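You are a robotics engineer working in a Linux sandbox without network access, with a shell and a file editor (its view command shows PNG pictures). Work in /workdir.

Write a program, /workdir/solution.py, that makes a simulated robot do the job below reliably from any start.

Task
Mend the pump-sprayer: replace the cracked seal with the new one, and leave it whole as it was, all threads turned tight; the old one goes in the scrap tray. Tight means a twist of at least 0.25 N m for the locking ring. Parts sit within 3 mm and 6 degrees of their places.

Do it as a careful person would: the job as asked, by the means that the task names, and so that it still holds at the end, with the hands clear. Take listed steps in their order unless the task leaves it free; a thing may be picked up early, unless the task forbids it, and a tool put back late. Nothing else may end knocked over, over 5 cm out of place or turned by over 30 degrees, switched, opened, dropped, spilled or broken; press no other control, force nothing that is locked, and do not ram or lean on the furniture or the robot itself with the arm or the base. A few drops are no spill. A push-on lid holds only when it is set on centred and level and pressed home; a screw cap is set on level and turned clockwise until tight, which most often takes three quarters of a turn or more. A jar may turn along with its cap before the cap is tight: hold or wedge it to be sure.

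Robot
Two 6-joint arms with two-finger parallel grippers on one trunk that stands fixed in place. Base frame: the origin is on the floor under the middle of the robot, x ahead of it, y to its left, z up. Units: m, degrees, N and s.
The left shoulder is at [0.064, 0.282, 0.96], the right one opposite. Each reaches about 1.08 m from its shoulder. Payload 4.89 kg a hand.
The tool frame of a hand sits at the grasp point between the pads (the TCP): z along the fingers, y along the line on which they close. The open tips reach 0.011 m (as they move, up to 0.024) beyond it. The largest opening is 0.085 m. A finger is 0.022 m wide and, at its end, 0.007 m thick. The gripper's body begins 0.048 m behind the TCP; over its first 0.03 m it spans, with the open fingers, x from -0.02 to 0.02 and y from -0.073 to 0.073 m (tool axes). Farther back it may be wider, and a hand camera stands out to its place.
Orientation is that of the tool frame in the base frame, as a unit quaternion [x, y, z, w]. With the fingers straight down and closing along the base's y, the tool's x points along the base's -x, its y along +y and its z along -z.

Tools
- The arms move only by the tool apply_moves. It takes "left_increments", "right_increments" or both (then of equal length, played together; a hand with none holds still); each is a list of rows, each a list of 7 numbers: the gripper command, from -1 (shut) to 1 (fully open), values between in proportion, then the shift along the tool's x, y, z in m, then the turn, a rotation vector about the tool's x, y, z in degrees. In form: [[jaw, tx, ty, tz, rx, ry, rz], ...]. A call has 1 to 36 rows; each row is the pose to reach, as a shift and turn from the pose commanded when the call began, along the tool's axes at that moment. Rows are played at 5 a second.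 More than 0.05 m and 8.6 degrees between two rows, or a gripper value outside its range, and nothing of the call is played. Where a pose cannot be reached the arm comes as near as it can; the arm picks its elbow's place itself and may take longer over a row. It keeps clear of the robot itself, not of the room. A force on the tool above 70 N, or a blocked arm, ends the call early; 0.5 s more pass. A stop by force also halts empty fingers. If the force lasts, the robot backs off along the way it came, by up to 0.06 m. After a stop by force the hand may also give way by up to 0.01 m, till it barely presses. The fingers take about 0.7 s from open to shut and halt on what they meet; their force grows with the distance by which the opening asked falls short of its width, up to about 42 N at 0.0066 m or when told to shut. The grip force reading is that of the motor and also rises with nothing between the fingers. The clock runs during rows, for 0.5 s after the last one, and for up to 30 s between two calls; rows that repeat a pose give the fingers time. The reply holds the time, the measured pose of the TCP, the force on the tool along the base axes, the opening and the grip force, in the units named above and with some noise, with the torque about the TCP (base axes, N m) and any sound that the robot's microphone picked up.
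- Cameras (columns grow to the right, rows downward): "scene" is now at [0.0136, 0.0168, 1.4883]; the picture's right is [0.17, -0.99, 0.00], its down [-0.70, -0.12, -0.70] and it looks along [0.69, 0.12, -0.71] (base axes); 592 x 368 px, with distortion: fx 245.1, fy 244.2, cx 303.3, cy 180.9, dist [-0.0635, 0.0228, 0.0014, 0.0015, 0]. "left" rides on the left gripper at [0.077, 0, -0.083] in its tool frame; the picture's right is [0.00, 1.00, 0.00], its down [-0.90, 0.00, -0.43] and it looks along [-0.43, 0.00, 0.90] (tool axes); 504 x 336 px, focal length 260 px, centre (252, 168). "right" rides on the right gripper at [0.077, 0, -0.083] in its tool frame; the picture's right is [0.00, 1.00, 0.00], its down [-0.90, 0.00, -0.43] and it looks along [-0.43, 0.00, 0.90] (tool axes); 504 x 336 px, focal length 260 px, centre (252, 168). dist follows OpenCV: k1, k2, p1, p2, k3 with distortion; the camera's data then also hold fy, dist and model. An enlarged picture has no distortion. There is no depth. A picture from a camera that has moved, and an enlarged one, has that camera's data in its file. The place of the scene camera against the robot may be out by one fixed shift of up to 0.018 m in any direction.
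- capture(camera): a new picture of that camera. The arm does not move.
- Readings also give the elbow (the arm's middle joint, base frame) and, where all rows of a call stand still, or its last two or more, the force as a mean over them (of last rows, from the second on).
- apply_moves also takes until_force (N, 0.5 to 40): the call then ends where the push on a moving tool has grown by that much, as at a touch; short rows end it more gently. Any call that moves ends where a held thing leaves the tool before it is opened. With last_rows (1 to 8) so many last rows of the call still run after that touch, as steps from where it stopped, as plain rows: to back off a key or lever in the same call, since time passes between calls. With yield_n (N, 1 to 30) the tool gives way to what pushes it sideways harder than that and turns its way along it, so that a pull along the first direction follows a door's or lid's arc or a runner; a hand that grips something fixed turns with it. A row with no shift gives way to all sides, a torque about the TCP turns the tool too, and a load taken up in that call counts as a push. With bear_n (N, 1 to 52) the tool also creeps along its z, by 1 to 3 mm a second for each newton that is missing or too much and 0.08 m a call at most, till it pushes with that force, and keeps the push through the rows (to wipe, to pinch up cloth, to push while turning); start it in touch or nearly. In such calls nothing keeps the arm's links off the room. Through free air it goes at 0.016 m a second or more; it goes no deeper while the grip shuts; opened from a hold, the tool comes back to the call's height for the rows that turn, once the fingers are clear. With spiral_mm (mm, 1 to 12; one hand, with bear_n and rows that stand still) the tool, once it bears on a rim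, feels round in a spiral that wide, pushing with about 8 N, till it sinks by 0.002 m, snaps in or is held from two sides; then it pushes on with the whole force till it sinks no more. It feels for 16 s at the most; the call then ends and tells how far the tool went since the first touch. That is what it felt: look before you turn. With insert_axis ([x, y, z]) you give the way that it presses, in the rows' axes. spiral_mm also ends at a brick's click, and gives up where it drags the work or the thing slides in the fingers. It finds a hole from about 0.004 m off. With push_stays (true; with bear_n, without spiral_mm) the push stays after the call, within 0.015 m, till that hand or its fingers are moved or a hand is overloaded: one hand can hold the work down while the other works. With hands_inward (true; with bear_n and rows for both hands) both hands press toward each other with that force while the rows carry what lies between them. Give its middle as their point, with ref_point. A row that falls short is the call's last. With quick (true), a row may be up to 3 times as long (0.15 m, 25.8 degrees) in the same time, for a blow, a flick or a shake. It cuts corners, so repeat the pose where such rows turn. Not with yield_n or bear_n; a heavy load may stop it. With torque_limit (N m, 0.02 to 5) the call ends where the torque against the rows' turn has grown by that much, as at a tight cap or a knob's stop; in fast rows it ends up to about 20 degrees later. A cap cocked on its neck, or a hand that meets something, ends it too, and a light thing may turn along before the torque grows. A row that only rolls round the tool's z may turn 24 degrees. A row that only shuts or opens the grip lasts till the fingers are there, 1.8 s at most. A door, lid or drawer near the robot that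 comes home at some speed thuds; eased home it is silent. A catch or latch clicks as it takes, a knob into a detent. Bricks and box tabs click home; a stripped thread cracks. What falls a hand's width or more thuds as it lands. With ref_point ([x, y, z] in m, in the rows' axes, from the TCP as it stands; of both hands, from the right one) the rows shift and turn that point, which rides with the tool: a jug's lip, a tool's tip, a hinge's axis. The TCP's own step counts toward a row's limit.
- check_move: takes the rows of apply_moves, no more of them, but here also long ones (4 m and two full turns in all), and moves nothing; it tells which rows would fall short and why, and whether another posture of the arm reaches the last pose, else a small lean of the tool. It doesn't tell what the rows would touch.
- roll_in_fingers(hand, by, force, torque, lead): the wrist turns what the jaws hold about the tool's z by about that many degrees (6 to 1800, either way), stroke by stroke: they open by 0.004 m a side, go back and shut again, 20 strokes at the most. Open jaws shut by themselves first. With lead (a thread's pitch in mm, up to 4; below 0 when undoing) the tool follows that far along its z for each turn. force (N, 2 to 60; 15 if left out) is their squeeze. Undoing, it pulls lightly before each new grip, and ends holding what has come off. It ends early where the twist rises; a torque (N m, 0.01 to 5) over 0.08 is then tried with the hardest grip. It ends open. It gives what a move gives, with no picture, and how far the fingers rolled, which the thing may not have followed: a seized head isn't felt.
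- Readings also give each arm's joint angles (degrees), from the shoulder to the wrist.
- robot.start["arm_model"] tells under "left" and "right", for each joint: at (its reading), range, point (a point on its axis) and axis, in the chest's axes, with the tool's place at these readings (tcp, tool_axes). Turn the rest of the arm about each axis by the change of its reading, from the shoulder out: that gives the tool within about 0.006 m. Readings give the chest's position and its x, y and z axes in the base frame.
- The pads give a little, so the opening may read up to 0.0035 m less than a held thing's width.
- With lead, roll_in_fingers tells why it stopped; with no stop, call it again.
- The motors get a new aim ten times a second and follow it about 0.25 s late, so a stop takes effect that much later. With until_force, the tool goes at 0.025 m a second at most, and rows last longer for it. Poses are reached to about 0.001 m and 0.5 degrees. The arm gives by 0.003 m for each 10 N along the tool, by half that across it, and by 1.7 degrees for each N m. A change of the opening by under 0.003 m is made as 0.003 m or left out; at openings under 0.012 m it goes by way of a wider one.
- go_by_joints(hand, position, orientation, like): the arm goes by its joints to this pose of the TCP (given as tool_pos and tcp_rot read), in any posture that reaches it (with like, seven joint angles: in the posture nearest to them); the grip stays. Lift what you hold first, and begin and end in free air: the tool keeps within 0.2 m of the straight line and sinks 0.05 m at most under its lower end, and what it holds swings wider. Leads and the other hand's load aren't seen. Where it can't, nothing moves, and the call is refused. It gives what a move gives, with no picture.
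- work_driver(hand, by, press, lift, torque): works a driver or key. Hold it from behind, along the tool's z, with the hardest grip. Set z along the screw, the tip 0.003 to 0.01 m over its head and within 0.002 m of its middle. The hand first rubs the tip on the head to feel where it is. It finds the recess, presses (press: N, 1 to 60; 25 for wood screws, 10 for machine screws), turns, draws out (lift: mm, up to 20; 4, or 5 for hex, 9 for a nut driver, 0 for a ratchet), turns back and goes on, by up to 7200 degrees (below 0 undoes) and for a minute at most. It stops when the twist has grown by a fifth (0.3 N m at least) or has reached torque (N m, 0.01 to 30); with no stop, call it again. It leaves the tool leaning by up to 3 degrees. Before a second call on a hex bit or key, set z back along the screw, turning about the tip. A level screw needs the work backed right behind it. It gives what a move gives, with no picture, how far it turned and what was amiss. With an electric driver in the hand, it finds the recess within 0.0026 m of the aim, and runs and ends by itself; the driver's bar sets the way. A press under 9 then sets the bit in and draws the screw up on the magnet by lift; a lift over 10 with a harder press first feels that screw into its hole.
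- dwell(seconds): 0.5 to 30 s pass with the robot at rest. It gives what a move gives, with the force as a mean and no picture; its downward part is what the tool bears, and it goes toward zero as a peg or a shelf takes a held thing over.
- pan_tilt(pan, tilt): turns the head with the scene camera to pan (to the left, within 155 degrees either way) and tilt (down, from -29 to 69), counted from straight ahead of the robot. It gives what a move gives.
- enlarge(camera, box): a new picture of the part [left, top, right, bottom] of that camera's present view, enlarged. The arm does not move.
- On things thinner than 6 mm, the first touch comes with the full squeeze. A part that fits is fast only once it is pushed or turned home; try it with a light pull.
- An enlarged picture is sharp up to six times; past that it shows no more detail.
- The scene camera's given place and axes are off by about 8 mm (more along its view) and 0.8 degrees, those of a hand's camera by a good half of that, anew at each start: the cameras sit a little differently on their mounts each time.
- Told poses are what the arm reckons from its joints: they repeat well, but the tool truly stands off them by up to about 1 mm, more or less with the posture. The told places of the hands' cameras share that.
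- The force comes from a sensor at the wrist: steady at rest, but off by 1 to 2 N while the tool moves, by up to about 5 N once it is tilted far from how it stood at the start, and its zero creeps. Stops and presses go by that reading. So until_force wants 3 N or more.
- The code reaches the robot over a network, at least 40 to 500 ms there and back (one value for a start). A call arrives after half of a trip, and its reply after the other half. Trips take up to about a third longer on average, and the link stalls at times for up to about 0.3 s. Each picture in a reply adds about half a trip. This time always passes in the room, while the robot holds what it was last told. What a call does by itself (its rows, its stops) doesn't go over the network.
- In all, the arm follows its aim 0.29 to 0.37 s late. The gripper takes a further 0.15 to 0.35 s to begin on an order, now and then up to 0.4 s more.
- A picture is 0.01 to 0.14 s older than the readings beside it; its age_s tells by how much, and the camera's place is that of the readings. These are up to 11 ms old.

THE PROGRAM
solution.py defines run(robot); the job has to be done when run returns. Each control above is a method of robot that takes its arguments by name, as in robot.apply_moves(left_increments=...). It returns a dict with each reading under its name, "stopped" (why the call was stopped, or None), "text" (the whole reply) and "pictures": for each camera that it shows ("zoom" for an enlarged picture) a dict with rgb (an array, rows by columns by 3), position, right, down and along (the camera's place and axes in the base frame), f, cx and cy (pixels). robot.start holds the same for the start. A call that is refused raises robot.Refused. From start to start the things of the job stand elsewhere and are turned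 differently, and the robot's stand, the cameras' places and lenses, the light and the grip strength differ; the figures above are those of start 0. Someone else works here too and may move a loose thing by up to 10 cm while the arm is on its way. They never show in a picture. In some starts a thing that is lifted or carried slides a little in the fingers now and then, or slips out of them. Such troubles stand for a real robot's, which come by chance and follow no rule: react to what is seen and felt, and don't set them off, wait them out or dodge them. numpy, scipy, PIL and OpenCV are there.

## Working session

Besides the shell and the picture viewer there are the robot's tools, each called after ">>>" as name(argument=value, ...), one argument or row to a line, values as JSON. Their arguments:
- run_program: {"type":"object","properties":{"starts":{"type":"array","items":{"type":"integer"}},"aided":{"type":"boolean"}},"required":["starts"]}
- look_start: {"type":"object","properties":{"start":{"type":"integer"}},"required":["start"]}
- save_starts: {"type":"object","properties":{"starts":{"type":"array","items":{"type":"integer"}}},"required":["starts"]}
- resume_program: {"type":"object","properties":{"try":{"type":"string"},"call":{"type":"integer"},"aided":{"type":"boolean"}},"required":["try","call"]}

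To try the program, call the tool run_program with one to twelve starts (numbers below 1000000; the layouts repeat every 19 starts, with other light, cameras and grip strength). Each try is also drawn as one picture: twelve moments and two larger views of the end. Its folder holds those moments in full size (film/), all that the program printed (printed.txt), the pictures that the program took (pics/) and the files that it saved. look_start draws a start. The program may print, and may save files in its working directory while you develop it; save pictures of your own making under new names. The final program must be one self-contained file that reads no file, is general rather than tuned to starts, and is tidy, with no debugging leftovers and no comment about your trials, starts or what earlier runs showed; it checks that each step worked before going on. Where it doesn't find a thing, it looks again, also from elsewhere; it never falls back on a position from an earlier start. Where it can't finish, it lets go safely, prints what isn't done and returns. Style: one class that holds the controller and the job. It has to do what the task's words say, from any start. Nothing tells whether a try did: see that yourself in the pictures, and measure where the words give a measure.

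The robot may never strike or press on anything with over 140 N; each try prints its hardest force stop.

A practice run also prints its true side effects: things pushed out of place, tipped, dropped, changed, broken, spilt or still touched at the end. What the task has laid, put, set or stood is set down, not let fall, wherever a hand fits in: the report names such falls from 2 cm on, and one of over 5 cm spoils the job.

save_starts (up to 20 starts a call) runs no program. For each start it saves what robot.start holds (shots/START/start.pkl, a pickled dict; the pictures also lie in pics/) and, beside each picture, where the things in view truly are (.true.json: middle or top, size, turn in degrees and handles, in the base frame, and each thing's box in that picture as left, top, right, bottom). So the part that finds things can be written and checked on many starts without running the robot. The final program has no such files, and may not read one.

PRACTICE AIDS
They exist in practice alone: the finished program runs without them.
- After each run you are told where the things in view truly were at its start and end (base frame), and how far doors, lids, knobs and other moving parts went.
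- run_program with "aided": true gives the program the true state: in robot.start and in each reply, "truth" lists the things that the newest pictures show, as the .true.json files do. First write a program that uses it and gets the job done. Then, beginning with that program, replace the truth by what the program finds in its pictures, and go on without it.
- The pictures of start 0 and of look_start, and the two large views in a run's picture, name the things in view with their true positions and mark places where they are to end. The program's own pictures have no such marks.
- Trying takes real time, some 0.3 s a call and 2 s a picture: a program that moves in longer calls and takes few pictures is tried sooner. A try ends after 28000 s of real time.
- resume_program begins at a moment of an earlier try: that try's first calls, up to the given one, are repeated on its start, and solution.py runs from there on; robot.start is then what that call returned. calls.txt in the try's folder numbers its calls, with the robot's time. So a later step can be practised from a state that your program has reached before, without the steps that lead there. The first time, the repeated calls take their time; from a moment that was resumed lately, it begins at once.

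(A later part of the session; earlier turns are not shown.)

View /workdir/tmp/s.png

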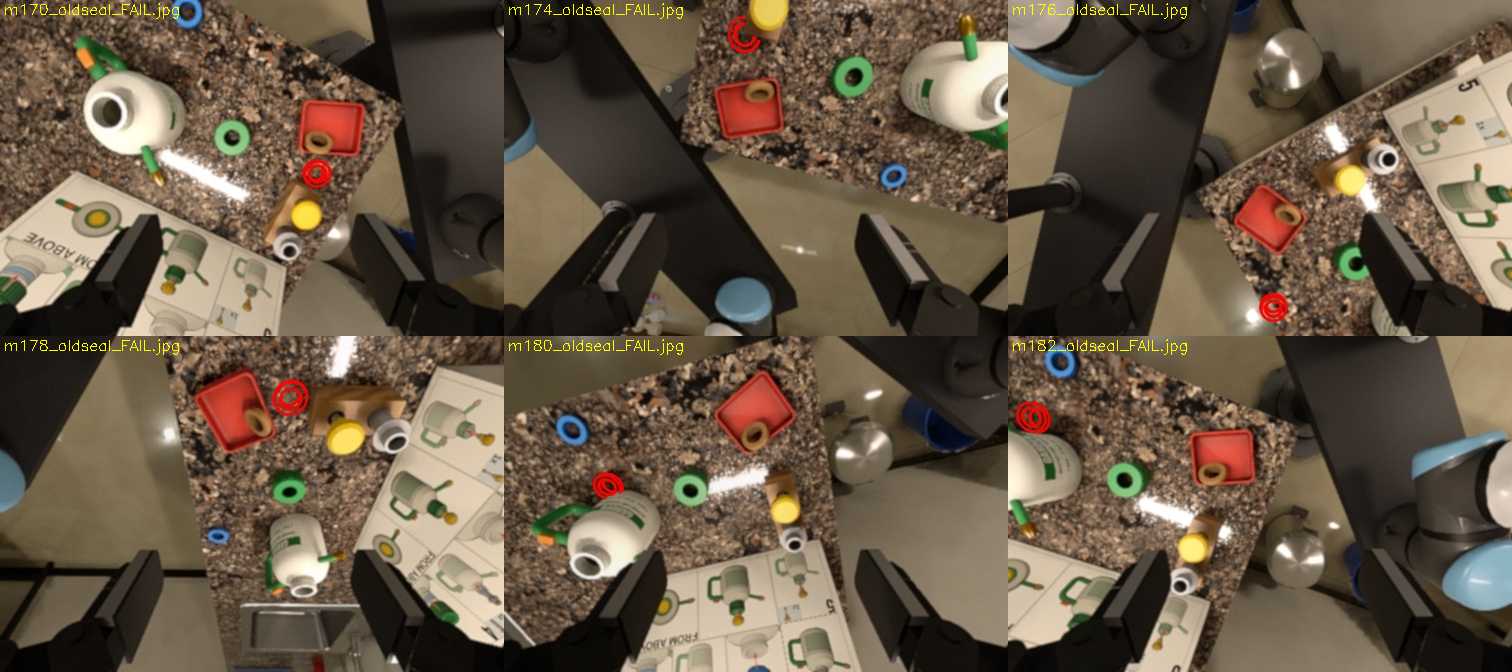

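```bash
cd /workdir && cat src/f_job.py
```

```text
    # ------------------------------------------------------------------ looking

    def spot_knob(self):
        """The scene camera's place and, judged by its size, that of the plunger's knob: a yellow patch
        over a green one."""
        for pan, tilt in ((None, None), (0, 50), (-35, 45), (35, 45), (0, 25)):
            if pan is not None:
                self.robot.pan_tilt(pan=pan, tilt=tilt)
            masks = self.colour_masks('scene', self.robot.capture(camera='scene')['pictures']['scene'])[1]
            patches = cv2.connectedComponentsWithStats(masks['yellow'].astype(np.uint8))[2][1:]
            sizes = [min(area, masks['green'][y + h:y + h + w, max(x - w // 2, 0):x + w + w // 2].sum())
                     for x, y, w, h, area in patches]
            if max(sizes, default=0) < 25:
                continue
            x, y, w, h, _ = patches[np.argmax(sizes)]
            size = np.array(masks['yellow'].shape[::-1])
            corner = np.clip((x + w / 2, y + h / 2) - size / 12, 0, size * 5 / 6)
            zoom = self.robot.enlarge(camera='scene', box=[int(v) for v in (*corner, *corner + size / 6)])
            zoom = zoom['pictures']['zoom']
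            labels = ndimage.label(self.colour_masks('scene', zoom)[1]['yellow'])[0]
            rows, columns = np.nonzero(labels == np.argmax(np.bincount(labels.ravel(), minlength=2)[1:]) + 1)
            if len(rows) < 200:
                continue
            rays = (zoom['along'] + np.outer(columns - zoom['cx'], zoom['right']) / zoom['f']
                    + np.outer(rows - zoom['cy'], zoom['down']) / zoom['f'])
            rays /= np.linalg.norm(rays, axis=1, keepdims=True)
            distance = GRIPS['plunger'].width / np.ptp(rays @ heading(bearing(rays.mean(0)) + 90))
            if 0.3 < distance < 1.3:
                return zoom['position'], zoom['position'] + rays.mean(0) * distance
        raise RuntimeError('the sprayer is nowhere to be seen')

    def tour(self, hand, target):
        """Take pictures of a place on the counter from one high viewpoint after another."""
        if not self.steadying:
            self.park(OTHER[hand])
        if not self.held(hand):
            self.openings[hand] = 0.085
        toward = (target - ARM_BASES[hand]) * (1, 1, 0)
        distance, azimuth = min(np.linalg.norm(toward), 0.62), bearing(toward)
        for back, height, turn, tilt in ((0, 0.36, 0, 0), (0, 0.36, -75, 0), (0.08, 0.36, -30, -22),
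                                         (0.2, 0.32, 0, 20), (0, 0.36, 75, 0), (0.08, 0.36, 110, -15)):
            place = ARM_BASES[hand] + heading(azimuth) * max(distance - back, 0.36)
            pose = np.r_[place[:2], min(self.counter + height, ALOFT), azimuth + 180 + turn, tilt, 0]
            if self.reachable(hand, pose) and self.route(hand, pose):
                self.travel(hand, pose)
                yield self.capture(hand)

    def survey(self):
        """Calibrate the hand cameras, map the counter and find the things on it."""
        for hand in HANDS:
            self.park(hand)
        eye, knob = self.spot_knob()
        self.counter = knob[2] - KNOB
        views = {hand: [] for hand in HANDS}
        for hand in reversed(HANDS):
            nearer = 1
            for _ in range(4):
                aim = knob * (nearer, nearer, 1)
                views[hand] += self.tour(hand, aim)
                calibrated = self.calibrate(hand, views[hand], doubt=0.03)
                knob = eye + (knob - eye) * (self.counter + KNOB - eye[2]) / (knob - eye)[2]
                if calibrated and np.linalg.norm(knob - aim) < 0.12:
                    break
                nearer = 1 if calibrated else nearer - 0.12
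            if not calibrated:
                raise RuntimeError(f'the {hand} camera cannot make out the counter')
        everything = views['left'] + views['right']
        bare = self.bare_counter(everything)
        self.room = ndimage.distance_transform_edt(ndimage.binary_dilation(bare, iterations=30)) * CELL
        self.places['tank'] = (None, frame(knob - UP * KNOB))
        self.places.update({part: ('tank', frame(UP * SEATS[part])) for part in SEATS if part != 'new seal'})
        for name, within in (('tank', 0.1), ('block', 0.55), ('tray', 0.55), ('new seal', 0.55)):
            self.places.setdefault(name, (None, frame(knob - UP)))
            if not self.detect(name, everything, self.spots(CELL, knob, within)):
                self.find(name, knob, within)
        self.chart(bare)
        self.touch_counter()
        for hand in HANDS:
            self.calibrate(hand, views[hand], doubt=0)
        for name in ('tank', 'block', 'tray', 'new seal'):
            self.measure(name, everything)

    def touch_counter(self):
        """Feel for the counter's exact height with the left fingertips."""
        tips = frame(UP * (self.fingertip(0) + 0.01), (180, 0, 0))
        pose = self.free_place('left', [tips], 0.0, self.where('block')[:3, 3])[1]
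        self.openings['left'] = 0.0
        self.travel('left', pose)
        if not self.move('left', pose - upward(0.018), step=0.002, until_force=5):
            raise RuntimeError('the counter is not where the cameras put it')
        height = self.pose('left')[2] - self.fingertip(0)
        self.move('left', pose)
        if abs(height - self.counter) < 0.005:
            self.counter = height

    def root(self, name):
        """The thing at the bottom of the stack that a thing belongs to."""
        parent = self.places[name][0]
        return name if parent is None or parent in HANDS else self.root(parent)

    def top_points(self, name):
        """Points of the upper end of a thing and of what rides on it."""
        points = self.skin(self.group(name))[0]
        return points[points[:, 2] > points[:, 2].max() - 0.06]

    def look(self, hand, name):
        """Measure a thing closely from where the hand is; tell whether it is where it was thought to be."""
        root = self.root(name)
        view = self.enlarge(hand, np.vstack([self.top_points(name), self.skin([name])[0][::9]])
                            if root != 'tank' else self.top_points(root))
        if root in CLOSE_UP:
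            found = self.measure(root, [view], CLOSE_UP[root])
            if root == name:
                return found
        play = 0.002 if root in ('tank', 'block') else 0.004
        return self.measure(name, [view], (play, play, 0.003, 2, 2, 0))

    def find(self, name, near=None, within=0.16):
        """Look for a thing that isn't where it was thought to be, from more and more sides."""
        near = self.where(name)[:3, 3] if near is None else near
        for hand in HANDS:
            if hand == 'right' and self.steadying:
                self.let_go()
            views = []
            for view in self.tour(hand, near):
                views.append(view)
                if len(views) > 1 and self.recognise(name, views, near, within + 0.05 * (len(views) - 2)):
                    self.park(hand)
                    return
        raise RuntimeError(f'the {name} is nowhere to be seen')

    def recognise(self, name, views, near, within):
        """Search views for a thing, first in the places that are made for it and then on the counter."""
        before = self.places[name]
        for site in SITES.get(name, ()):
            if self.locate(site, views):
                self.attach(name, site, self.seat(name, site))
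                if self.measure(name, views, (0.003, 0.003, 0.004, 4, 4, 0), least=0.62):
                    return True
                self.places[name] = before
        return self.detect(name, views, self.spots(CELL, near, within))

    def locate(self, name, views):
        """Tell whether views show a thing on the counter, where it stood or not far from there."""
        return (self.measure(name, views, least=0.4) and (name != 'tank' or self.steadying or self.orient(views))
                or self.detect(name, views, self.spots(CELL, self.where(name)[:3, 3], 0.16)))

    def review(self):
        """After a mishap, find out what the hands still hold and where the things now stand."""
        for hand in HANDS:
            if not self.gripping(hand):
                self.drop(hand)
        views = list(self.tour('left', self.where('tank')[:3, 3]))
        self.park('left')
        for name in [name for name, (parent, _) in self.places.items() if parent is None]:
            if not (self.recognise(name, views, self.where(name)[:3, 3], 0.25) if name in SITES
                    else self.locate(name, views)):
                self.find(name)

    # ------------------------------------------------------------------ taking and setting down

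    @staticmethod
    def spun(where, offset):
        """Frames at an offset from a frame, once for every 15 degrees of turn about that frame's axis."""
        return where @ frame(np.zeros((24, 3)), np.outer(np.arange(24) * 15, UP)) @ offset

    def free_place(self, hand, offsets, opening, near):
        """The nearest spot on the counter with room for the tool at each of some offsets from it, and
        the hand's pose for the first of them."""
        others = cKDTree(self.skin([name for name in self.places if name not in self.held(hand)])[0][:, :2])
        spots = self.spots(0.055, every=6)
        gaps = others.query(spots[:, :2])[0]
        open_air = cKDTree(np.vstack([self.fixtures, -UP])[:, :2]).query(spots[:, :2])[0]
        cost = (np.linalg.norm((spots - near)[:, :2], axis=1) + 6 * np.maximum(0.085 - gaps, 0)
                + 6 * np.maximum(0.12 - open_air, 0))
        for index in np.argsort(cost):
            if gaps[index] > 0.05 and self.reachable(hand, np.r_[spots[index, :2], self.counter + 0.2, 180, 0, 0]):
                first, *later = (self.spun(frame(spots[index]), offset) for offset in offsets)
                pose = self.choose(hand, first, opening, UP * 0.15,
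                                   penalty=sum(self.costs(hand, tools, opening, UP * 0.15) for tools in later))
                if pose is not None:
                    return frame(spots[index]), pose
        raise RuntimeError('there is no free place on the counter')

    def headroom(self, name, point):
        """How far a thing, with what rides on it, stands up over a point."""
        points = self.skin(self.group(name))[0] - point
        return points[np.hypot(*points[:, :2].T) < 0.03, 2].max(initial=0)

    def hover(self, name, grip):
        """How far a hand has to rise from its grip on a part to be clear of it."""
        return max(0.045, self.headroom(name, grip) + 0.033)

    def hold(self, name):
        """How a thing is gripped; the tank by its ring or, while that is off, by its neck."""
        if name == 'tank':
            return GRIPS[name if self.places['ring'][0] == 'tank' else 'neck']
        return (FALLEN_GRIPS if self.fallen(name) else GRIPS)[name]

    def settle(self, name):
        """Correct a measured part by what is known: it is no lower than what it rests on, and one that
        seems to lean a little stands upright."""
        site, where, waist = self.places[name][0], self.where(name).copy(), frame(UP * self.hold(name).height)
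        floor = self.seat(name, site)[2, 3] if site in ('tank', 'block') else self.counter + (site == 'tray') * 0.004
        where[2, 3] += max(0, floor - self.skin([name])[0][:, 2].min())
        self.attach(name, site, levelled(where @ waist) @ np.linalg.inv(waist))

    def waist(self, name):
        """The point on a part's axis where it is gripped."""
        return (self.where(name) @ frame(UP * self.hold(name).height))[:3, 3]

    def tumbling_grips(self, name):
        """Tool frames for gripping a fallen part: slanted, so that the wrist can give it a quarter turn,
        or upright, to bring it to where there is room for that."""
        axis, waist = self.where(name)[:3, 2], self.waist(name)
        waist[2] = max(waist[2], self.skin([name])[0][:, 2].min() + 0.014)
        tools = np.vstack([self.spun(frame(waist, UP * bearing(axis)),
                                     tool_frame((0, 0, 0, 0, tilt, 0)) @ frame(-UP * self.hold(name).depth))
                           for tilt in (0, SLANT)])
        return tools[(axis[2] < -0.7) | (np.abs(tools[:, :3, 1] @ axis) < 0.05) & (tools[:, :3, 2] @ axis < 0.2)]

    def grasp_pose(self, hand, name, rate=None):
        """The best pose for gripping a part and the rise to hover over it, or None. `rate` adds a cost
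        for each of an array of tool frames."""
        self.settle(name)
        hold = self.hold(name)
        if self.fallen(name) and name in LYING:
            tools = self.tumbling_grips(name)
            penalty = 8.0 * (tools[:, 2, 2] < -0.99)
        else:
            waist = frame(self.waist(name))
            waist[:3, :3] = np.eye(3) if self.fallen(name) else self.where(name)[:3, :3]
            ways = list(itertools.product((0, 10, -10, 18, -18), sorted({hold.aside, -hold.aside})))
            tools = np.vstack([self.spun(waist, tool_frame((0, 0, 0, 0, tilt, 0)) @ frame((0, aside, -hold.depth)))
                               for tilt, aside in ways])
            penalty = np.repeat([abs(tilt) / 6 for tilt, _ in ways], len(tools) // len(ways))
        rise = self.hover(name, tools[0, :3, 3])
        pose = self.choose(hand, tools, hold.opening, UP * rise, [name] if name != 'tank' else ['ring'],
                           penalty + (rate(tools) if rate else 0))
        return pose if pose is None else (pose, upward(rise))

    def grasp(self, hand, name, rate=None):
        """Hover over a part, measure it, come down round it and grip it."""
        for _ in range(5):
            hold, plan = self.hold(name), self.grasp_pose(hand, name, rate)
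            if plan is None:
                raise RuntimeError(f'the {hand} hand cannot get at the {name}')
            self.openings[hand] = hold.opening
            self.travel(hand, plan[0] + plan[1])
            if not self.look(hand, name):
                self.find(name)
                continue
            pose, rise = self.grasp_pose(hand, name, rate) or (np.zeros(6), 0)
            if np.abs(pose - plan[0])[:3].max() > 0.015 or np.abs(pose - plan[0])[3:].max() > 8:
                continue
            self.move(hand, pose + rise)
            centre = self.waist(name)
            if (not self.move(hand, pose, step=0.005, until_force=7) and self.look(hand, name)
                    and np.linalg.norm(aside := self.waist(name) - centre) < 0.005):
                self.move(hand, pose + np.r_[aside[:2], 0, 0, 0, 0])
                if abs(self.grip(hand, hold.squeeze) - hold.width) < 0.004 and self.gripping(hand):
                    self.settle(name)
                    self.attach(name, hand)
                    return
                self.grip(hand, hold.opening)
            self.move(hand, self.pose(hand) + rise)
        raise RuntimeError(f'the {name} could not be gripped')

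    def release(self, hand, name, site):
< truncated lines 270-468 >
...elf.unload(hand)
            self.stand = np.eye(4)
        with contextlib.suppress(RuntimeError):
            self.make_room()

    def transfer(self, name, site):
        """Bring a part to its place on a site, or with no site to a free spot, and check it there."""
        for attempt in range(6):
            try:
                if attempt:
                    self.recover(afresh=attempt > 1)
                hand = self.take_upright(name)
                if (name, hand) == ('old seal', 'left'):
                    self.let_go()
                if (name, hand) == ('ring', 'left'):
                    self.steady()
                self.set_down(hand, name, site)
                if (name, site) == ('new seal', 'tank'):
                    self.press_seal(hand)
                if (name, site) == ('ring', 'tank'):
                    self.screw_on()
                    hand = 'left'
                if self.sits(hand, name, site):
                    if hand == 'right':
                        self.park(hand)
                    return
                trouble = f'the {name} does not sit right'
            except RuntimeError as error:
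                trouble = str(error)
            print(f'Trying again: {trouble}.')
        raise RuntimeError(trouble)

    def press_seal(self, hand):
        """Push the new seal home with the fingertips on its rim."""
        if not self.look(hand, 'new seal'):
            raise RuntimeError('the new seal is not on the neck')
        self.grip(hand, 0.03)
        pose = np.r_[self.seat('new seal', 'tank')[:3, 3] + UP * (0.014 + self.fingertip(0.03)), self.pose(hand)[3], 0, 0]
        self.move(hand, pose + upward(0.012))
        self.move(hand, pose - upward(0.012), step=0.002, until_force=15)
        self.move(hand, pose + upward(0.04), step=0.02)
        self.grip(hand, GRIPS['new seal'].opening)

    # ------------------------------------------------------------------ the tank and its ring

    def handle_poses(self):
        """The right hand's pose on the tank's handle, and the one from which it goes there."""
        tool = self.where('tank') @ tool_frame(HANDLE_GRIP)
        return self.as_pose('right', np.array([tool, tool @ frame(-UP * 0.07)]))

    def steady(self):
        """Hold the tank by its handle with the right hand."""
        for _ in range(4):
            if self.steadying:
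                return
            self.make_room()
            self.openings['right'] = 0.06
            grip, before = self.handle_poses()
            gaps = self.gauge('right', 0.06, self.group('tank'))(np.linspace(before, grip, 4))
            if gaps.min() < 0.005 or self.route('right', before) is None:
                self.park('left')
            self.travel('right', before)
            if not self.measure('tank', [self.capture('right')], (0.0015, 0.0015, 0.001, 0, 0, 1), least=0.33):
                self.find('tank')
                continue
            grip, ready = self.handle_poses()
            if np.linalg.norm((ready - before)[:3]) > 0.02:
                continue
            self.move('right', ready)
            if not self.move('right', grip, step=0.005, until_force=7):
                self.steadying = 0.012 < self.grip('right', 0.0) < 0.024
            if not self.steadying:
                self.grip('right', 0.06)
                self.move('right', ready, step=0.02)
        if not self.steadying:
            raise RuntimeError("the tank's handle could not be gripped")

    def let_go(self):
        """Take the right hand off the tank's handle and out of the way."""
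        if self.steadying:
            self.steadying = False
            self.grip('right', 0.06)
            self.move('right', self.as_pose('right', self.where('right') @ frame(-UP * 0.07)), step=0.02)
        self.park('right')

    def screw(self, degrees, step, **limits):
        """Roll the left hand along the ring's thread, anticlockwise from above for positive degrees.
        Returns whether the twist stopped it."""
        calls = int(abs(degrees) / step / 33) + 1
        angles = np.linspace(0, -degrees / calls, int(abs(degrees) / calls / step) + 2)[1:]
        angles = np.r_[angles, angles[-1], angles[-1]]
        for _ in range(calls):
            stopped = self.send('left', frame(np.outer(angles / 360 * PITCH, UP), np.outer(angles, UP)), **limits)
            if stopped and 'asked' not in stopped:
                raise RuntimeError(f'the left hand was stopped: {stopped}')
            if stopped:
                return True
        return False

    def grasp_ring(self, twist):
        """Grip the ring on the tank upright, with the wrist wound up to about this angle."""
        def rate(tools):
            poses = self.as_pose('left', tools)
            wound = poses[:, 3] - self.wrist('left', tools)[1]
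            upright = -tools[:, :3, 2] @ self.where('ring')[:3, 2] > 0.997
            return np.where(upright, np.abs(wound - twist), np.inf)
        self.grasp('left', 'ring', rate)

    def unscrew(self):
        """Turn the ring to the end of its thread; it is left in the left hand."""
        for stroke in range(3):
            if stroke:
                self.release('left', 'ring', 'tank')
            self.grasp_ring(-135)
            if self.screw(THREAD / PITCH * 120 + 38, 6, torque_limit=2):
                self.release('left', 'ring', 'tank')
                raise RuntimeError('the ring does not turn')

    def screw_on(self):
        """Turn the ring down its thread, stroke by stroke, till the twist shows that it is tight."""
        self.steady()
        for _ in range(6):
            self.grasp_ring(135)
            end, zero, twist = self.pose('left')[3] - 260, self.read('left', 'ft_torque')[2], 0
            while twist < TIGHT and self.pose('left')[3] > end + 3:
                if self.screw(end - self.pose('left')[3], 3, torque_limit=0.15):
                    for step in range(20):
                        self.screw(-1.5, 2)
                        twist = self.read('left', 'ft_torque')[2] - zero
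                        if twist >= TIGHT or (step > 6 and twist < 0.1):
                            break
            self.release('left', 'ring', 'tank')
            if twist >= TIGHT:
                self.let_go()
                return
        raise RuntimeError('the ring does not tighten')

    def bystanders(self):
        """All that stands on the counter apart from the sprayer."""
        return [member for name, (parent, _) in self.places.items() if parent is None and name != 'tank'
                for member in self.group(name)]

    def tank_at(self, where, distance, angle):
        """Whether the tank stands within a distance and an angle of a frame."""
        offset = np.linalg.inv(where) @ self.where('tank')
        return np.hypot(*offset[:2, 3]) < distance and abs(bearing(offset[:3, 0])) < angle

    def suits(self, where):
        """Whether both hands can do their work on the tank when it stands at this frame."""
        before, self.places['tank'] = self.places['tank'], (None, where)
        holds = self.handle_poses()
        top = self.as_pose('left', where @ tool_frame((0, 0, 0.16, 0, 0, 0)))
        sweep = np.array([np.r_[top[:3], azimuth, 0, 0] for azimuth in
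                          self.wrist('left', tool_frame(top))[1] + np.linspace(-150, 150, 13)])
        fine = (self.reachable('right', holds, 0.02).all()
                and self.reachable('left', sweep + upward(0.135), 0.012).all())
        if fine:
            centres, radii = self.balls('right', holds, 0.06)
            aside = cKDTree(self.skin(['block'])[0][:, :2]).query(centres[..., :2])[0] - radii
            others = cKDTree(np.vstack([self.skin(self.bystanders())[0], self.fixtures]))
            swept, sizes = self.balls('left', sweep, 0.076)
            fine = (aside.min() > 0.09 and (others.query(centres)[0] - radii).min() > 0.015
                    and (others.query(swept)[0] - sizes).min() > 0.015)
        self.places['tank'] = before
        return fine

    def stands(self, near, yaw, within, gap):
        """Frames where the tank would stand on the counter, `gap` clear of the other things, sorted by
        how little they differ from a place and a yaw."""
        spots = np.vstack([near, self.spots(0.07, near, within, every=6)])
        trials = np.array([(*spot, turn) for spot in spots for turn in range(-165, 181, 15)])
        cost = np.linalg.norm(trials[:, :3] - near, axis=1) + np.abs(trials[:, 3]) / 1200
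        frames = frame(trials[:, :3], np.outer(trials[:, 3] + yaw, UP))
        others = cKDTree(self.skin(self.bystanders())[0][:, :2])
        gaps = others.query(apply(frames, np.array([(0, 0, 0), (0.105, 0, 0), (-0.105, 0, 0)]))[..., :2])[0]
        clear = (gaps - (0.055, 0.012, 0.012)).min(1) > gap
        return frames[clear][np.argsort(cost[clear])]

    def carry_cost(self, hand, goal):
        """A function that rates grips on the tank by how well they serve to carry it to a frame."""
        def rate(tools):
            start = self.as_pose(hand, tools)
            end = self.as_pose(hand, goal @ np.linalg.inv(self.where('tank')) @ tools)
            ends = np.stack([end, end + upward(0.07)])
            gaps = self.gauge(hand, self.hold('tank').opening, self.group('tank'), load=False)(end)
            fine = self.reachable(hand, ends, 0.004).all(0) & (gaps.min(1) > 0.01) & (np.abs(end - start)[:, 3] < 181)
            return np.where(fine, 0, np.inf)
        return rate

    def carrier(self, goal):
        """The hand that can carry the tank straight to a frame, if there is one."""
        start = self.where('tank')
        body = apply(np.linalg.inv(start), self.skin(['tank'])[0][::7])
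        shares = np.linspace(0, 1, 20)[:, None]
        way = frame(start[:3, 3] + shares * (goal - start)[:3, 3] + UP * CARRY,
                    (bearing(start[:3, 0]) + shares * wrap(bearing(goal[:3, 0]) - bearing(start[:3, 0]))) * UP)
        others = np.vstack([self.skin([name for name in self.bystanders() if name != 'new seal'])[0], self.fixtures])
        if cKDTree(others).query(apply(way, body), distance_upper_bound=0.01)[0].min() < 0.01:
            return None
        return next((hand for hand in reversed(HANDS)
                     if not self.held(hand) and self.grasp_pose(hand, 'tank', self.carry_cost(hand, goal))), None)

    def shift_tank(self, goals):
        """Carry the tank, just over the counter, to the first of these frames that a hand can bring it to."""
        for hand in HANDS:
            self.park(hand)
        hand, goal = next(((hand, goal) for goal in goals if (hand := self.carrier(goal))), (None, None))
        if hand is None:
            raise RuntimeError('there is no place to carry the sprayer to')
        self.grasp(hand, 'tank', self.carry_cost(hand, goal))
        end, lift = self.as_pose(hand, goal @ np.linalg.inv(self.places['tank'][1])), upward(CARRY)
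        try:
            self.move(hand, self.pose(hand) + lift, step=0.005)
            self.move(hand, end + lift, step=0.015)
        finally:
            self.move(hand, self.pose(hand) - lift * 1.3, step=0.003, until_force=6)
            self.release(hand, 'tank', None)
        if not self.measure('tank', [self.capture(hand)]):
            self.find('tank')

    def bring_tank(self, content, goals):
        """Move the tank, to the frames that `goals` yields, till `content` is with where it stands."""
        for _ in range(4):
            if content():
                return
            try:
                self.shift_tank(goals())
            except RuntimeError as trouble:
                print(f'Trying again: {trouble}.')
                self.find('tank')
        if not content():
            raise RuntimeError('the sprayer could not be moved')

    def make_room(self):
        """Have the tank stand where both hands can work on it and the other things are free."""
        def stands(within, gap):
            where = self.where('tank')
            return self.stands(np.r_[where[:2, 3], self.counter], bearing(where[:3, 0]), within, gap)

        def content():
            return (self.steadying or self.tank_at(self.stand, 0.015, 10)
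                    or any(self.tank_at(where, 0.001, 1) and self.suits(where) for where in stands(0, 0.04)[:1]))

        def roomy(where):
            return all(self.suits(where @ frame(shift, UP * turn)) for shift, turn in
                       (((0, 0, 0), 0), ((0.006, 0.006, 0), 4), ((-0.006, -0.006, 0), -4)))
        self.bring_tank(content, lambda: filter(roomy, stands(0.35, 0.055)))
        self.stand = self.where('tank')

    def put_back(self, home):
        """Stand the tank where it was found, or as near to that as there is room."""
        self.bring_tank(lambda: self.tank_at(home, 0.025, 17),
                        lambda: self.stands(home[:3, 3], bearing(home[:3, 0]), 0.1, 0.004))

    # ------------------------------------------------------------------ the job

    def seal_at_tank(self):
        """Whether the new seal lies so close to the tank that the two may be caught in each other."""
        return np.linalg.norm((self.where('new seal') - self.where('tank'))[:2, 3]) < 0.082

    def mend(self):
        """Do the job; if that fails, let go safely and say what is left."""
        steps = [('plunger', 'block'), ('ring', None), ('barrel', 'block'), ('old seal', 'tray'),
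                 ('new seal', 'tank'), ('barrel', 'tank'), ('ring', 'tank'), ('plunger', 'tank')]
        try:
            self.survey()
            found = self.where('tank')
            home = frame((*found[:2, 3], self.counter), UP * bearing(found[:3, 0]))
            wedged = self.seal_at_tank()
            self.make_room()
            if wedged:
                self.review()
                if self.seal_at_tank():
                    self.attach('new seal', 'tank')
                    self.put_back(home)
                    raise RuntimeError("the new seal is stuck in the tank's wall, so the sprayer is left unopened")
            while steps:
                self.transfer(*steps[0])
                steps.pop(0)
            self.put_back(home)
            print('The sprayer has its new seal and is whole again; the old seal is in the tray.')
        except (RuntimeError, self.robot.Refused) as trouble:
            undone = [f'{name} to the {site or "counter"}' for name, site in steps] or ['sprayer back to its place']
            print(f'Stopped: {trouble}. Not done: {", ".join(undone)}.')
        self.withdraw()

    def withdraw(self):
        """Set down whatever is held and take both hands away."""
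        for hand in HANDS:
            try:
                self.unload(hand)
                if hand == 'right':
                    self.let_go()
                self.park(hand)
            except (RuntimeError, self.robot.Refused) as trouble:
                print(f'The {hand} hand could not be taken away: {trouble}.')


def run(robot):
    SprayerMender(robot).mend()
```

```bash
cd /workdir && sed -n 268,470p src/f_job.py
```

```text
    def release(self, hand, name, site):
        """Open the fingers and rise clear of a part that now rests on a site."""
        hold = self.hold(name)
        self.attach(name, site)
        self.grip(hand, hold.opening)
        pose = self.pose(hand)
        if hold.aside:
            self.strip(hand, name)
        self.move(hand, pose + upward(self.hover(name, pose[:3])), step=0.02)

    def strip(self, hand, name):
        """A seal may stay wedged on the finger in its bore: push that finger down through it, and
        see that the seal stays behind when the hand rises."""
        pose = self.pose(hand)
        for force in (24, 30, 36, 36):
            self.move(hand, pose - upward(0.032), step=0.001, until_force=force)
            low = self.capture(hand)
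            around = self.silhouette(low, [apply(self.where(name), circle(0.034, 0.007, 24))])
            self.move(hand, pose + upward(0.014), step=0.004)
            before, after = (view['masks'][SECTIONS[name][0][0]] & around for view in (low, self.capture(hand)))
            if (before & after).sum() < 0.6 * (before | after).sum():
                return
        self.move(hand, pose, step=0.004, until_force=6)
        self.grip(hand, self.hold(name).squeeze)
        self.attach(name, hand)
        raise RuntimeError(f'the {name} clings to the finger')

    def take(self, name):
        """Lift a part clear of what it stands in; returns the hand that holds it."""
        site = self.places[name][0]
        if site in HANDS:
            return site
        if site == 'tank':
            self.steady()
        else:
            self.let_go()
        hand = 'left'
        if self.grasp_pose(hand, name) is None and site != 'tank':
            self.park(hand)
            hand = 'right'
        if (name, site) == ('ring', 'tank'):
            self.unscrew()
        else:
            self.grasp(hand, name)
        pose, foot = self.pose(hand), self.where(name)[:3, 3]
        rise = max(0.03, (self.headroom(site, foot) if site else 0) + 0.012)
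        if not (self.draw_barrel(rise) if (name, site) == ('barrel', 'tank') else self.lift(hand, UP * rise)):
            self.lower(hand, name, pose, foot[2] + 0.004)
            self.release(hand, name, site)
            raise RuntimeError(f'the {name} does not come free')
        self.check_load(hand, name)
        return hand

    def lift(self, hand, shift):
        """Raise a part slowly; returns whether nothing held it back."""
        return not self.move(hand, self.pose(hand) + np.r_[shift, 0, 0, 0], step=0.004, until_force=15)

    def draw_barrel(self, rise):
        """Draw the barrel out through the very middle of the seal, which comes up with it if the two
        rub. Returns whether it came out alone."""
        seal = next(name for name in ('old seal', 'new seal') if self.places[name][0] == 'tank')
        start, aside = self.pose('left')[2], np.zeros(3)
        for height in (0.03, 0.045, 0.06, rise):
            if not self.lift('left', aside + UP * (start + height - self.pose('left')[2])):
                return False
            view = self.enlarge('left', self.skin([seal, 'barrel'])[0])
            if not self.measure(seal, [view], (0.002, 0.002, 0.001, 1, 1, 0)):
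                return False
            lifted = SEATS['barrel'] - SEATS[seal] + self.pose('left')[2] - start
            centred = levelled(self.where(seal)) @ frame(UP * lifted)
            self.attach('barrel', 'left', centred)
            self.fit('barrel', [view], (0.001, 0.001, 0, 0.3, 0, 0), self.where('left'))
            aside = ((centred - self.where('barrel'))[:3, 3] * (1, 1, 0)).clip(-0.0015, 0.0015)
        return True

    def drop(self, hand, site=None):
        """Note that a hand no longer holds its load."""
        for name in [name for name, (parent, _) in self.places.items() if parent == hand]:
            self.attach(name, site)

    def seat(self, name, site):
        """Frame of a part that sits in its place on a site."""
        foot = levelled(self.where(site)).copy()
        foot[2, 3] = self.counter
        if site == 'tray':
            return foot @ frame(UP * 0.004) @ self.resting(name, 180 if self.where(name)[2, 2] < 0 else 0)
        return foot @ frame((HOLES[name][0], 0, 0.005) if site == 'block' else UP * SEATS[name])

    def landing(self, name):
        """The least that a held part can be made to lean, in degrees, when it is set down."""
        cosine = self.places[name][1][2, 2]
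        return 0 if cosine < -0.3 else LYING.get(name, 180) if cosine < 0.95 else 180

    def placing(self, hand, name, site):
        """Where a held part is to rest, the hand's pose for that, and the rise to hover over it."""
        opening, in_hand = self.hold(name).opening, np.linalg.inv(self.places[name][1])
        if site is None:
            rest = self.resting(name, self.landing(name)) @ frame((0, 0, 0), -UP * bearing(in_hand[:3, 2]))
            offsets = [rest @ in_hand]
            if self.landing(name) and name in LYING:
                offsets.append(tool_frame((*offsets[0][:2, 3], 0.04, 0, SLANT, 0)))
            spot, pose = self.free_place(hand, offsets, opening, self.where('tank')[:3, 3])
            return spot @ rest, pose, upward(0.03)
        seat = self.seat(name, site)
        rise = UP * max(0.03, self.headroom(site, seat[:3, 3]) + 0.012)
        pose = self.choose(hand, self.spun(seat, in_hand), opening, rise, ['tank'] if name == 'new seal' else [])
        if pose is None:
            raise RuntimeError(f'the {hand} hand has no room to set the {name} down')
        return seat, pose, np.r_[rise, 0, 0, 0]

    def check_load(self, hand, name):
        """Make sure that a part is still in the hand, and measure how it lies there."""
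        if not self.gripping(hand):
            self.drop(hand)
            raise RuntimeError(f'the {name} is no longer in the hand')
        self.measure_held(name, self.enlarge(hand, self.skin([name])[0]))

    def lower(self, hand, name, pose, height):
        """Lower a part and tell whether it comes to rest at its height. Where it catches above that,
        feel round for the way in."""
        for _ in range(4):
            touched = self.move(hand, np.r_[self.pose(hand)[:2], pose[2] - 0.007, pose[3:]], step=0.004, until_force=6)
            caught = self.where(name)[2, 3]
            if caught < height:
                return touched
            self.send(hand, frame(np.zeros((3, 3))), bear_n=5, spiral_mm=3,
                      insert_axis=(-self.where(hand)[2, :3]).tolist())
            if self.where(name)[2, 3] > caught - 0.0015:
                break
            self.move(hand, self.pose(hand) + upward(0.002))
        return False

    def set_down(self, hand, name, site):
        """Carry a part over its place, measure both, and lower it till it rests there."""
        slack = 0.004 + (PROUD.get(name, 0) if site == 'tank' else 0)
        for least in (0.5, 0.4, 0.35, 0.35, 0.35):
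            seat, planned, rise = self.placing(hand, name, site)
            peek = planned + rise - np.r_[heading(planned[3]) * 0.025, 0, 0, 0]
            roomy = site and self.gauge(hand, self.read(hand, 'gripper_width'))(peek).min() > 0.008
            self.travel(hand, peek if roomy and self.route(hand, peek) else planned + rise)
            if site:
                mouth = apply(seat, circle(0.03, rise[2] - 0.018, 8))
                view = self.enlarge(hand, mouth if site == 'tank' else np.vstack([mouth, self.skin([site])[0]]))
                if not self.measure(site, [view], CLOSE_UP[site], least):
                    self.find(site)
                    continue
            self.check_load(hand, name)
            seat, pose, rise = self.placing(hand, name, site)
            if np.abs(pose - planned)[:3].max() < 0.012 and np.abs(pose - planned)[3:].max() < 8:
                self.move(hand, pose + rise)
            elif site is None:
                self.travel(hand, pose + rise)
            else:
                continue
            if self.lower(hand, name, pose, seat[2, 3] + slack):
                self.release(hand, name, site)
                return
            self.move(hand, pose + rise, step=0.01)
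        raise RuntimeError(f'the {name} does not go into its place')

    def unload(self, hand):
        """Set down whatever a hand holds: a long part in the block, any other on the counter."""
        for name in self.held(hand)[:1]:
            self.set_down(hand, name, 'block' if name in HOLES and not self.landing(name) else None)

    def take_upright(self, name):
        """Take a part, and return the hand that holds it. One that has fallen over is first stood up, a
        quarter turn at a time."""
        for _ in range(5):
            hand = self.take(name)
            if not (self.fallen(name) and name in LYING):
                return hand
            self.unload(hand)
        raise RuntimeError(f'the {name} could not be stood up')

    def misfit(self, name, site):
        """How far a part is from its place on a site: sideways and upward in m, and its lean in degrees."""
        offset = np.linalg.inv(self.seat(name, site)) @ self.where(name)
        aside = (offset @ frame(UP * GRIPS[name].height))[:2, 3]
        return np.hypot(*aside), offset[2, 3], np.degrees(np.arccos(min(offset[2, 2], 1)))

    def sits(self, hand, name, site):
        """Look at a part that has been set down and tell whether it sits as it should."""
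        if not self.look(hand, name):
            return False
        if site is None:
            return True
        aside, above, lean = self.misfit(name, site)
        if site == 'tank':
            return aside < 0.005 and abs(above) < 0.003 and lean < 5
        return aside < 0.03 and above < 0.012

    def recover(self, afresh):
        """Get ready to try a step again; to try it afresh, also empty the hands and clear the way."""
        if afresh:
            self.let_go()
        self.review()
        if afresh:
            for hand in HANDS:
                self.unload(hand)
            self.stand = np.eye(4)
        with contextlib.suppress(RuntimeError):
```

```bash
cd /workdir && cat src/d_survey.py
```

```text
    def agreement(self, views, frames, points, colours):
        """For each frame and each of a thing's points, how far the views show its colour there."""
        if len(frames) > 2000:
            return np.vstack([self.agreement(views, half, points, colours) for half in np.array_split(frames, 2)])
        carried = apply(frames, points)
        agreeing, seen = np.zeros(carried.shape[:2]), np.ones(carried.shape[:2])
        for view in views:
            pixels = self.project(view, carried)
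            for colour in set(colours):
                values = self.sample(view['masks'][colour], pixels[:, colours == colour])
                agreeing[:, colours == colour] += np.nan_to_num(values)
                seen[:, colours == colour] += np.isfinite(values)
        return agreeing / seen

    def excusing(self, view, name):
        """A view without what may hide a thing or pass for it: the fingers, their load, things of its colours."""
        tip, half = self.fingertip(view['opening']), view['opening'] / 2
        finger = np.array([(x, half + y, z) for x in (-0.018, 0.018)
                           for y, z in ((0, tip), (0.012, tip), (-0.025, -0.06), (0.04, -0.05))])
        covers = [apply(view['tool'], finger * (1, side, 1)) for side in (-1, 1)]
        covers += [self.skin([part])[0] for part in self.held(view['hand']) if part != name]
        if name != 'tank':
            covers.append(apply(self.where('tank'), np.vstack([circle(0.055, h, 24) for h in (0, 0.11)])))
        covers += [self.skin([other])[0] for other in LOOKALIKES.get(name, ()) if other not in self.group(name)]
        covered = self.silhouette(view, covers)
        masks = {colour: np.where(covered & ~(mask & (colour == 'blue')), np.float16('nan'), mask)
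                 for colour, mask in view['masks'].items()}
        return dict(view, masks=masks)

    def search(self, name, views, spots, lean):
        """Put a thing's model, leaning by so many degrees, on the one of these spots where its colours
        best match the views. Returns that spot."""
        random = np.random.default_rng(0)
        views = [self.excusing(view, name) for view in views]
        rest = self.resting(name, lean)
        self.attach(name, None, rest)
        points, colours = self.skin(self.group(name))
        eyes = np.array([(0, 0.3, 0.6), (0, -0.3, 0.6)])
        outer = ~np.all([self.hidden(eye, points, self.group(name), skip=3) for eye in eyes], 0)
        weight = np.array([np.sum(outer & (colours == colour)) + 10.0 for colour in colours]) ** -0.7 * outer
        chosen = random.choice(len(points), 100, p=weight / weight.sum())
        points, colours = points[chosen], colours[chosen]
        halo = circle(np.hypot(*points[:, :2].T).max() + 0.03, 0, 12)
        points, colours = np.vstack([points, halo]), np.r_[colours, [self.shapes[name]['skin'][0][0]] * 12]
        votes = np.r_[np.full(100, 1 / 100), np.full(12, 0 if name == 'tank' else -0.5 / 12)]   # much else is white

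        def frames(trials):
            return frame(np.column_stack([trials[:, :2], np.full(len(trials), self.counter)]),
                         trials[:, 2:] * UP)

        def best(trials, count):
            return trials[np.argsort(-self.agreement(views, frames(trials), points, colours) @ votes)[:count]]

        def turned(places, yaws):
            return np.array([(*place[:2], yaw) for place in places for yaw in yaws])

        yaws = range(0, 360, 20) if lean or name == 'tank' else range(0, 180, 45) if name in BOXES else (0,)
        trials = best(turned(spots, yaws), 30)
        trials = best(turned(trials, range(0, 360, 6)), 20)
        for step in (0.004, 0.002, 0.001):
            nearby = trials + random.normal(size=(60, len(trials), 3)) * step * (1, 1, 1000)
            nearby[::3] += (0, 0, 180)
            trials = best(np.vstack([trials, *nearby]), 20)
        self.attach(name, None, frames(trials[:1])[0] @ rest)
        return frames(trials[:1])[0, :3, 3]

    def orient(self, views):
        """Turn the tank's model till its handle and nozzle lie on those in the views; tell whether they do."""
        points, colours = zip(*[(point, colour) for colour, _, start, end in TUBES for point in
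                                line((start[0], 0, start[1]), (end[0], 0, end[1]), 4) / 1000])
        frames = self.where('tank') @ frame(np.zeros((180, 3)), np.outer(np.arange(180) * 2, UP))
        points, colours = apply(frames, np.array(points)), np.array(colours)
        hits, seen = np.zeros(180), np.zeros(180)
        for view in views:
            visible = self.visible(view, points.reshape(-1, 3)).reshape(180, -1)
            masks = self.excusing(view, 'tank')['masks']
            for colour in set(colours):
                values = self.sample(masks[colour], self.project(view, points[:, colours == colour]))
                hits += (np.nan_to_num(values) * visible[:, colours == colour]).sum(1)
                seen += (np.isfinite(values) & visible[:, colours == colour]).sum(1)
        best = np.argmax(ndimage.gaussian_filter1d(hits - 0.4 * seen, 1.5, mode='wrap'))
        self.attach('tank', None, frames[best])
        return hits[best] > max(0.45 * seen[best], 12)

    def coloured_share(self, name, views, white='white'):
        """The share of a thing's visible points that have their colour within a millimetre in the views."""
        points, colours = self.skin(self.group(name))
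        stride = min(3, len(points) // 300 + 1)
        points, colours = points[::stride], np.where(colours == 'white', white, colours)[::stride]
        values = []
        for view in views:
            seen = self.visible(view, points, skip=2)
            for colour in set(colours[seen]):
                around = points[seen & (colours == colour), None] + circle(0.001, 0, 4)
                values.extend(np.nan_to_num(self.sample(view['masks'][colour], self.project(view, around))).max(1))
        return np.mean(values) if len(values) > 15 else 0.0

    def measure(self, name, views, spread=(0.003, 0.003, 0.001, 0, 0, 3), least=0.5):
        """Fit a thing's model to the views and tell whether the thing is really there. If it isn't, the
        model stays as it was. The empty block is also tried the other way round, a loose part upside down."""
        parent, offset = self.places[name]
        start, ways, outcomes = levelled(offset).copy(), [(np.eye(4), 0)], []
        if name in CLOSE_UP:
            start[2, 3] = self.counter
        if self.group(name) == ['block']:
            ways.append((frame((0, 0, 0), UP * 180), 0))
        if name in SITES and parent in (None, 'tray'):
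            ways.append((frame((0, 0, 0), UP * 180) @ self.resting(name, 180), 0.08))
        for turn, handicap in ways:
            self.places[name] = (parent, start @ turn)
            outcomes.append((self.fit(name, views, spread) - handicap, self.places[name]))
        edges, self.places[name] = max(outcomes, key=lambda outcome: outcome[0])
        if (edges > least and self.coloured_share(name, views) > 0.55
                and (name != 'tank' or self.coloured_share(name, views, 'plain white') > 0.45)):
            return True
        self.places[name] = (parent, offset)
        return False

    def measure_held(self, name, view):
        """Find how a part lies in the fingers, where it may have slid; tell whether that worked."""
        hand, offset = self.places[name]
        squash, across = np.eye(4), offset[1, :3]
        if name == 'new seal':
            squash[:3, :3] -= np.outer(across, across) * (1 - view['opening'] / 0.045)
        best, grip = (0.5, offset), frame(UP * GRIPS[name].depth)
        for slide, turn in ((0, 0), *itertools.product((-0.006, 0, 0.006), (-14, 0, 14))):
            self.places[name] = (hand, grip @ frame(UP * slide, (0, turn, 0)) @ np.linalg.inv(grip) @ offset @ squash)
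            edges = self.fit(name, [view], (0.003, 0.0007, 0.003, 1, 5, 1), self.where(hand) @ grip)
            if edges > best[0] and self.coloured_share(name, [view]) > 0.5:
                best = (edges, self.places[name][1] @ np.linalg.inv(squash))
            if best[0] > 0.78:
                break
        self.places[name] = (hand, best[1])
        return best[0] > 0.5

    def detect(self, name, views, spots):
        """Search the views for a thing that stands or lies at one of these spots; tell whether it is there."""
        before = self.places[name]
        spread = (0.003, 0.003, 0.001, 0, 0, 3) if name in CLOSE_UP else (0.003, 0.003, 0.003, 2, 2, 0)
        least = 0.5 if name in CLOSE_UP else 0.8 if name == 'old seal' else 0.62   # a counter may have tan flecks
        for lean in sorted({0, LYING.get(name, 0)}):
            untried = spots
            for _ in range(3):
                if len(untried) == 0:
                    break
                spot = self.search(name, views, untried, lean)
                if not lean:
                    self.fit(name, views, spread)
                    spot = self.search(name, views, self.where(name)[None, :3, 3], lean)
                if (name != 'tank' or self.orient(views)) and self.measure(name, views, spread, least):
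                    return True
                untried = untried[np.linalg.norm(untried - spot, axis=1) > 0.04]
        self.places[name] = before
        return False

    # ------------------------------------------------------------------ calibration and the map

    def calibrate(self, hand, views, doubt):
        """Find a camera's true mount from the counter's pattern, as seen from several sides, and the
        counter's height, which may be off by `doubt`. False if the views have too little in common."""
        features = []
        for view in views:
            grey = cv2.normalize(view['image'].mean(2), None, 0, 255, cv2.NORM_MINMAX).astype(np.uint8)
            marks, looks = cv2.SIFT_create(3000, contrastThreshold=0.015,
                                           enable_precise_upscale=True).detectAndCompute(grey, None)
            if len(marks) > 30:
                flat = (np.array([mark.pt for mark in marks]) + 0.5 - view['centre']) / view['f']
                features.append((view['told'], np.column_stack([flat, np.ones(len(flat))]), looks))
        pairs = []
        for (told_a, rays_a, looks_a), (told_b, rays_b, looks_b) in itertools.combinations(features, 2):
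            index = np.array([(a.queryIdx, a.trainIdx) for a, b in cv2.BFMatcher().knnMatch(looks_a, looks_b, 2)
                              if a.distance < 0.8 * b.distance])
            if len(index) >= 20 and np.linalg.norm((told_a - told_b)[:3, 3]) > 0.02:
                a, b = rays_a[index[:, 0]], rays_b[index[:, 1]]
                flat = cv2.findHomography(a[:, :2], b[:, :2], cv2.RANSAC, 0.005)[1].ravel() > 0
                if flat.sum() >= 20:
                    pairs.append((told_a, a[flat], told_b, b[flat]))
        if len(pairs) < 4:
            return False

        def on_counter(x, told, rays):
            camera = told @ frame(x[:3], x[3:6])
            rays = rays @ camera[:3, :3].T
            return camera[:2, 3] + rays[:, :2] * (self.counter + doubt * x[6] - camera[2, 3]) / rays[:, 2:]

        def misfit(x):
            gaps = [(on_counter(x, *pair[:2]) - on_counter(x, *pair[2:])).ravel() / 0.0007
                    * min(1, np.sqrt(60 / len(pair[1]))) for pair in pairs]
            return np.concatenate(gaps + [x[:3] / 0.005, x[3:6] / 0.6, x[6:]])

        result = least_squares(misfit, np.zeros(7), loss='soft_l1', x_scale=(0.001,) * 3 + (0.06,) * 4)
        if np.median(np.abs(result.fun)) > 1 or np.linalg.norm(result.x[:3]) > 0.025:
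            return False
        self.mounts[hand] = frame(result.x[:3], result.x[3:6])
        self.counter += doubt * result.x[6]
        return True

    def bare_counter(self, views):
        """The map's cells where two views of one camera show the same pattern at the counter's height."""
        def local(image):
            return cv2.blur(image, (11, 11))

        patterns = []
        for view in views:
            grey = self.sample(view['image'].mean(2), self.project(view, self.cells + UP * self.counter))
            pattern = np.nan_to_num(grey - ndimage.uniform_filter(np.nan_to_num(grey), 7))
            patterns.append(pattern * ndimage.binary_erosion(np.isfinite(grey), iterations=4))
        bare = np.zeros(self.room.shape, bool)
        for (view_a, a), (view_b, b) in itertools.combinations(zip(views, patterns), 2):
            if view_a['hand'] == view_b['hand']:
                alike = local(a * b) / np.sqrt((local(a * a) + 1e-4) * (local(b * b) + 1e-4))
                bare |= ndimage.binary_opening(alike > 0.55, iterations=6)
        labels = ndimage.label(bare)[0]
        largest = labels == np.argmax(np.bincount(labels.ravel(), minlength=2)[1:]) + 1
        return ndimage.binary_erosion(ndimage.binary_fill_holes(largest), iterations=5)

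    def chart(self, bare):
        """Note how much room there is at each cell, and take whatever lies behind the counter's
        free part, such as a wall or a leaflet, to rise steeply from it."""
        things = cKDTree(self.skin(self.places)[0][:, :2])
        under = things.query(self.cells[..., :2], distance_upper_bound=0.02)[0] < 1
        free = ndimage.binary_fill_holes(ndimage.binary_closing(bare | under, iterations=8))
        self.room = ndimage.distance_transform_edt(free) * CELL
        beyond = ndimage.distance_transform_edt(~free) * CELL
        behind = np.maximum.accumulate(free, axis=0) & ~free & (beyond < 0.25)
        heights = self.counter + np.minimum(2.5 * beyond, 0.28)
        self.fixtures = (self.cells + UP * heights[..., None])[::3, ::3][behind[::3, ::3]]

    def spots(self, room, near=None, within=1.0, every=4):
        """Places on the counter with that much room, within some distance of a point."""
        spots = self.cells[::every, ::every][self.room[::every, ::every] >= room] + UP * self.counter
        return spots if near is None else spots[np.linalg.norm((spots - near)[:, :2], axis=1) < within]
```

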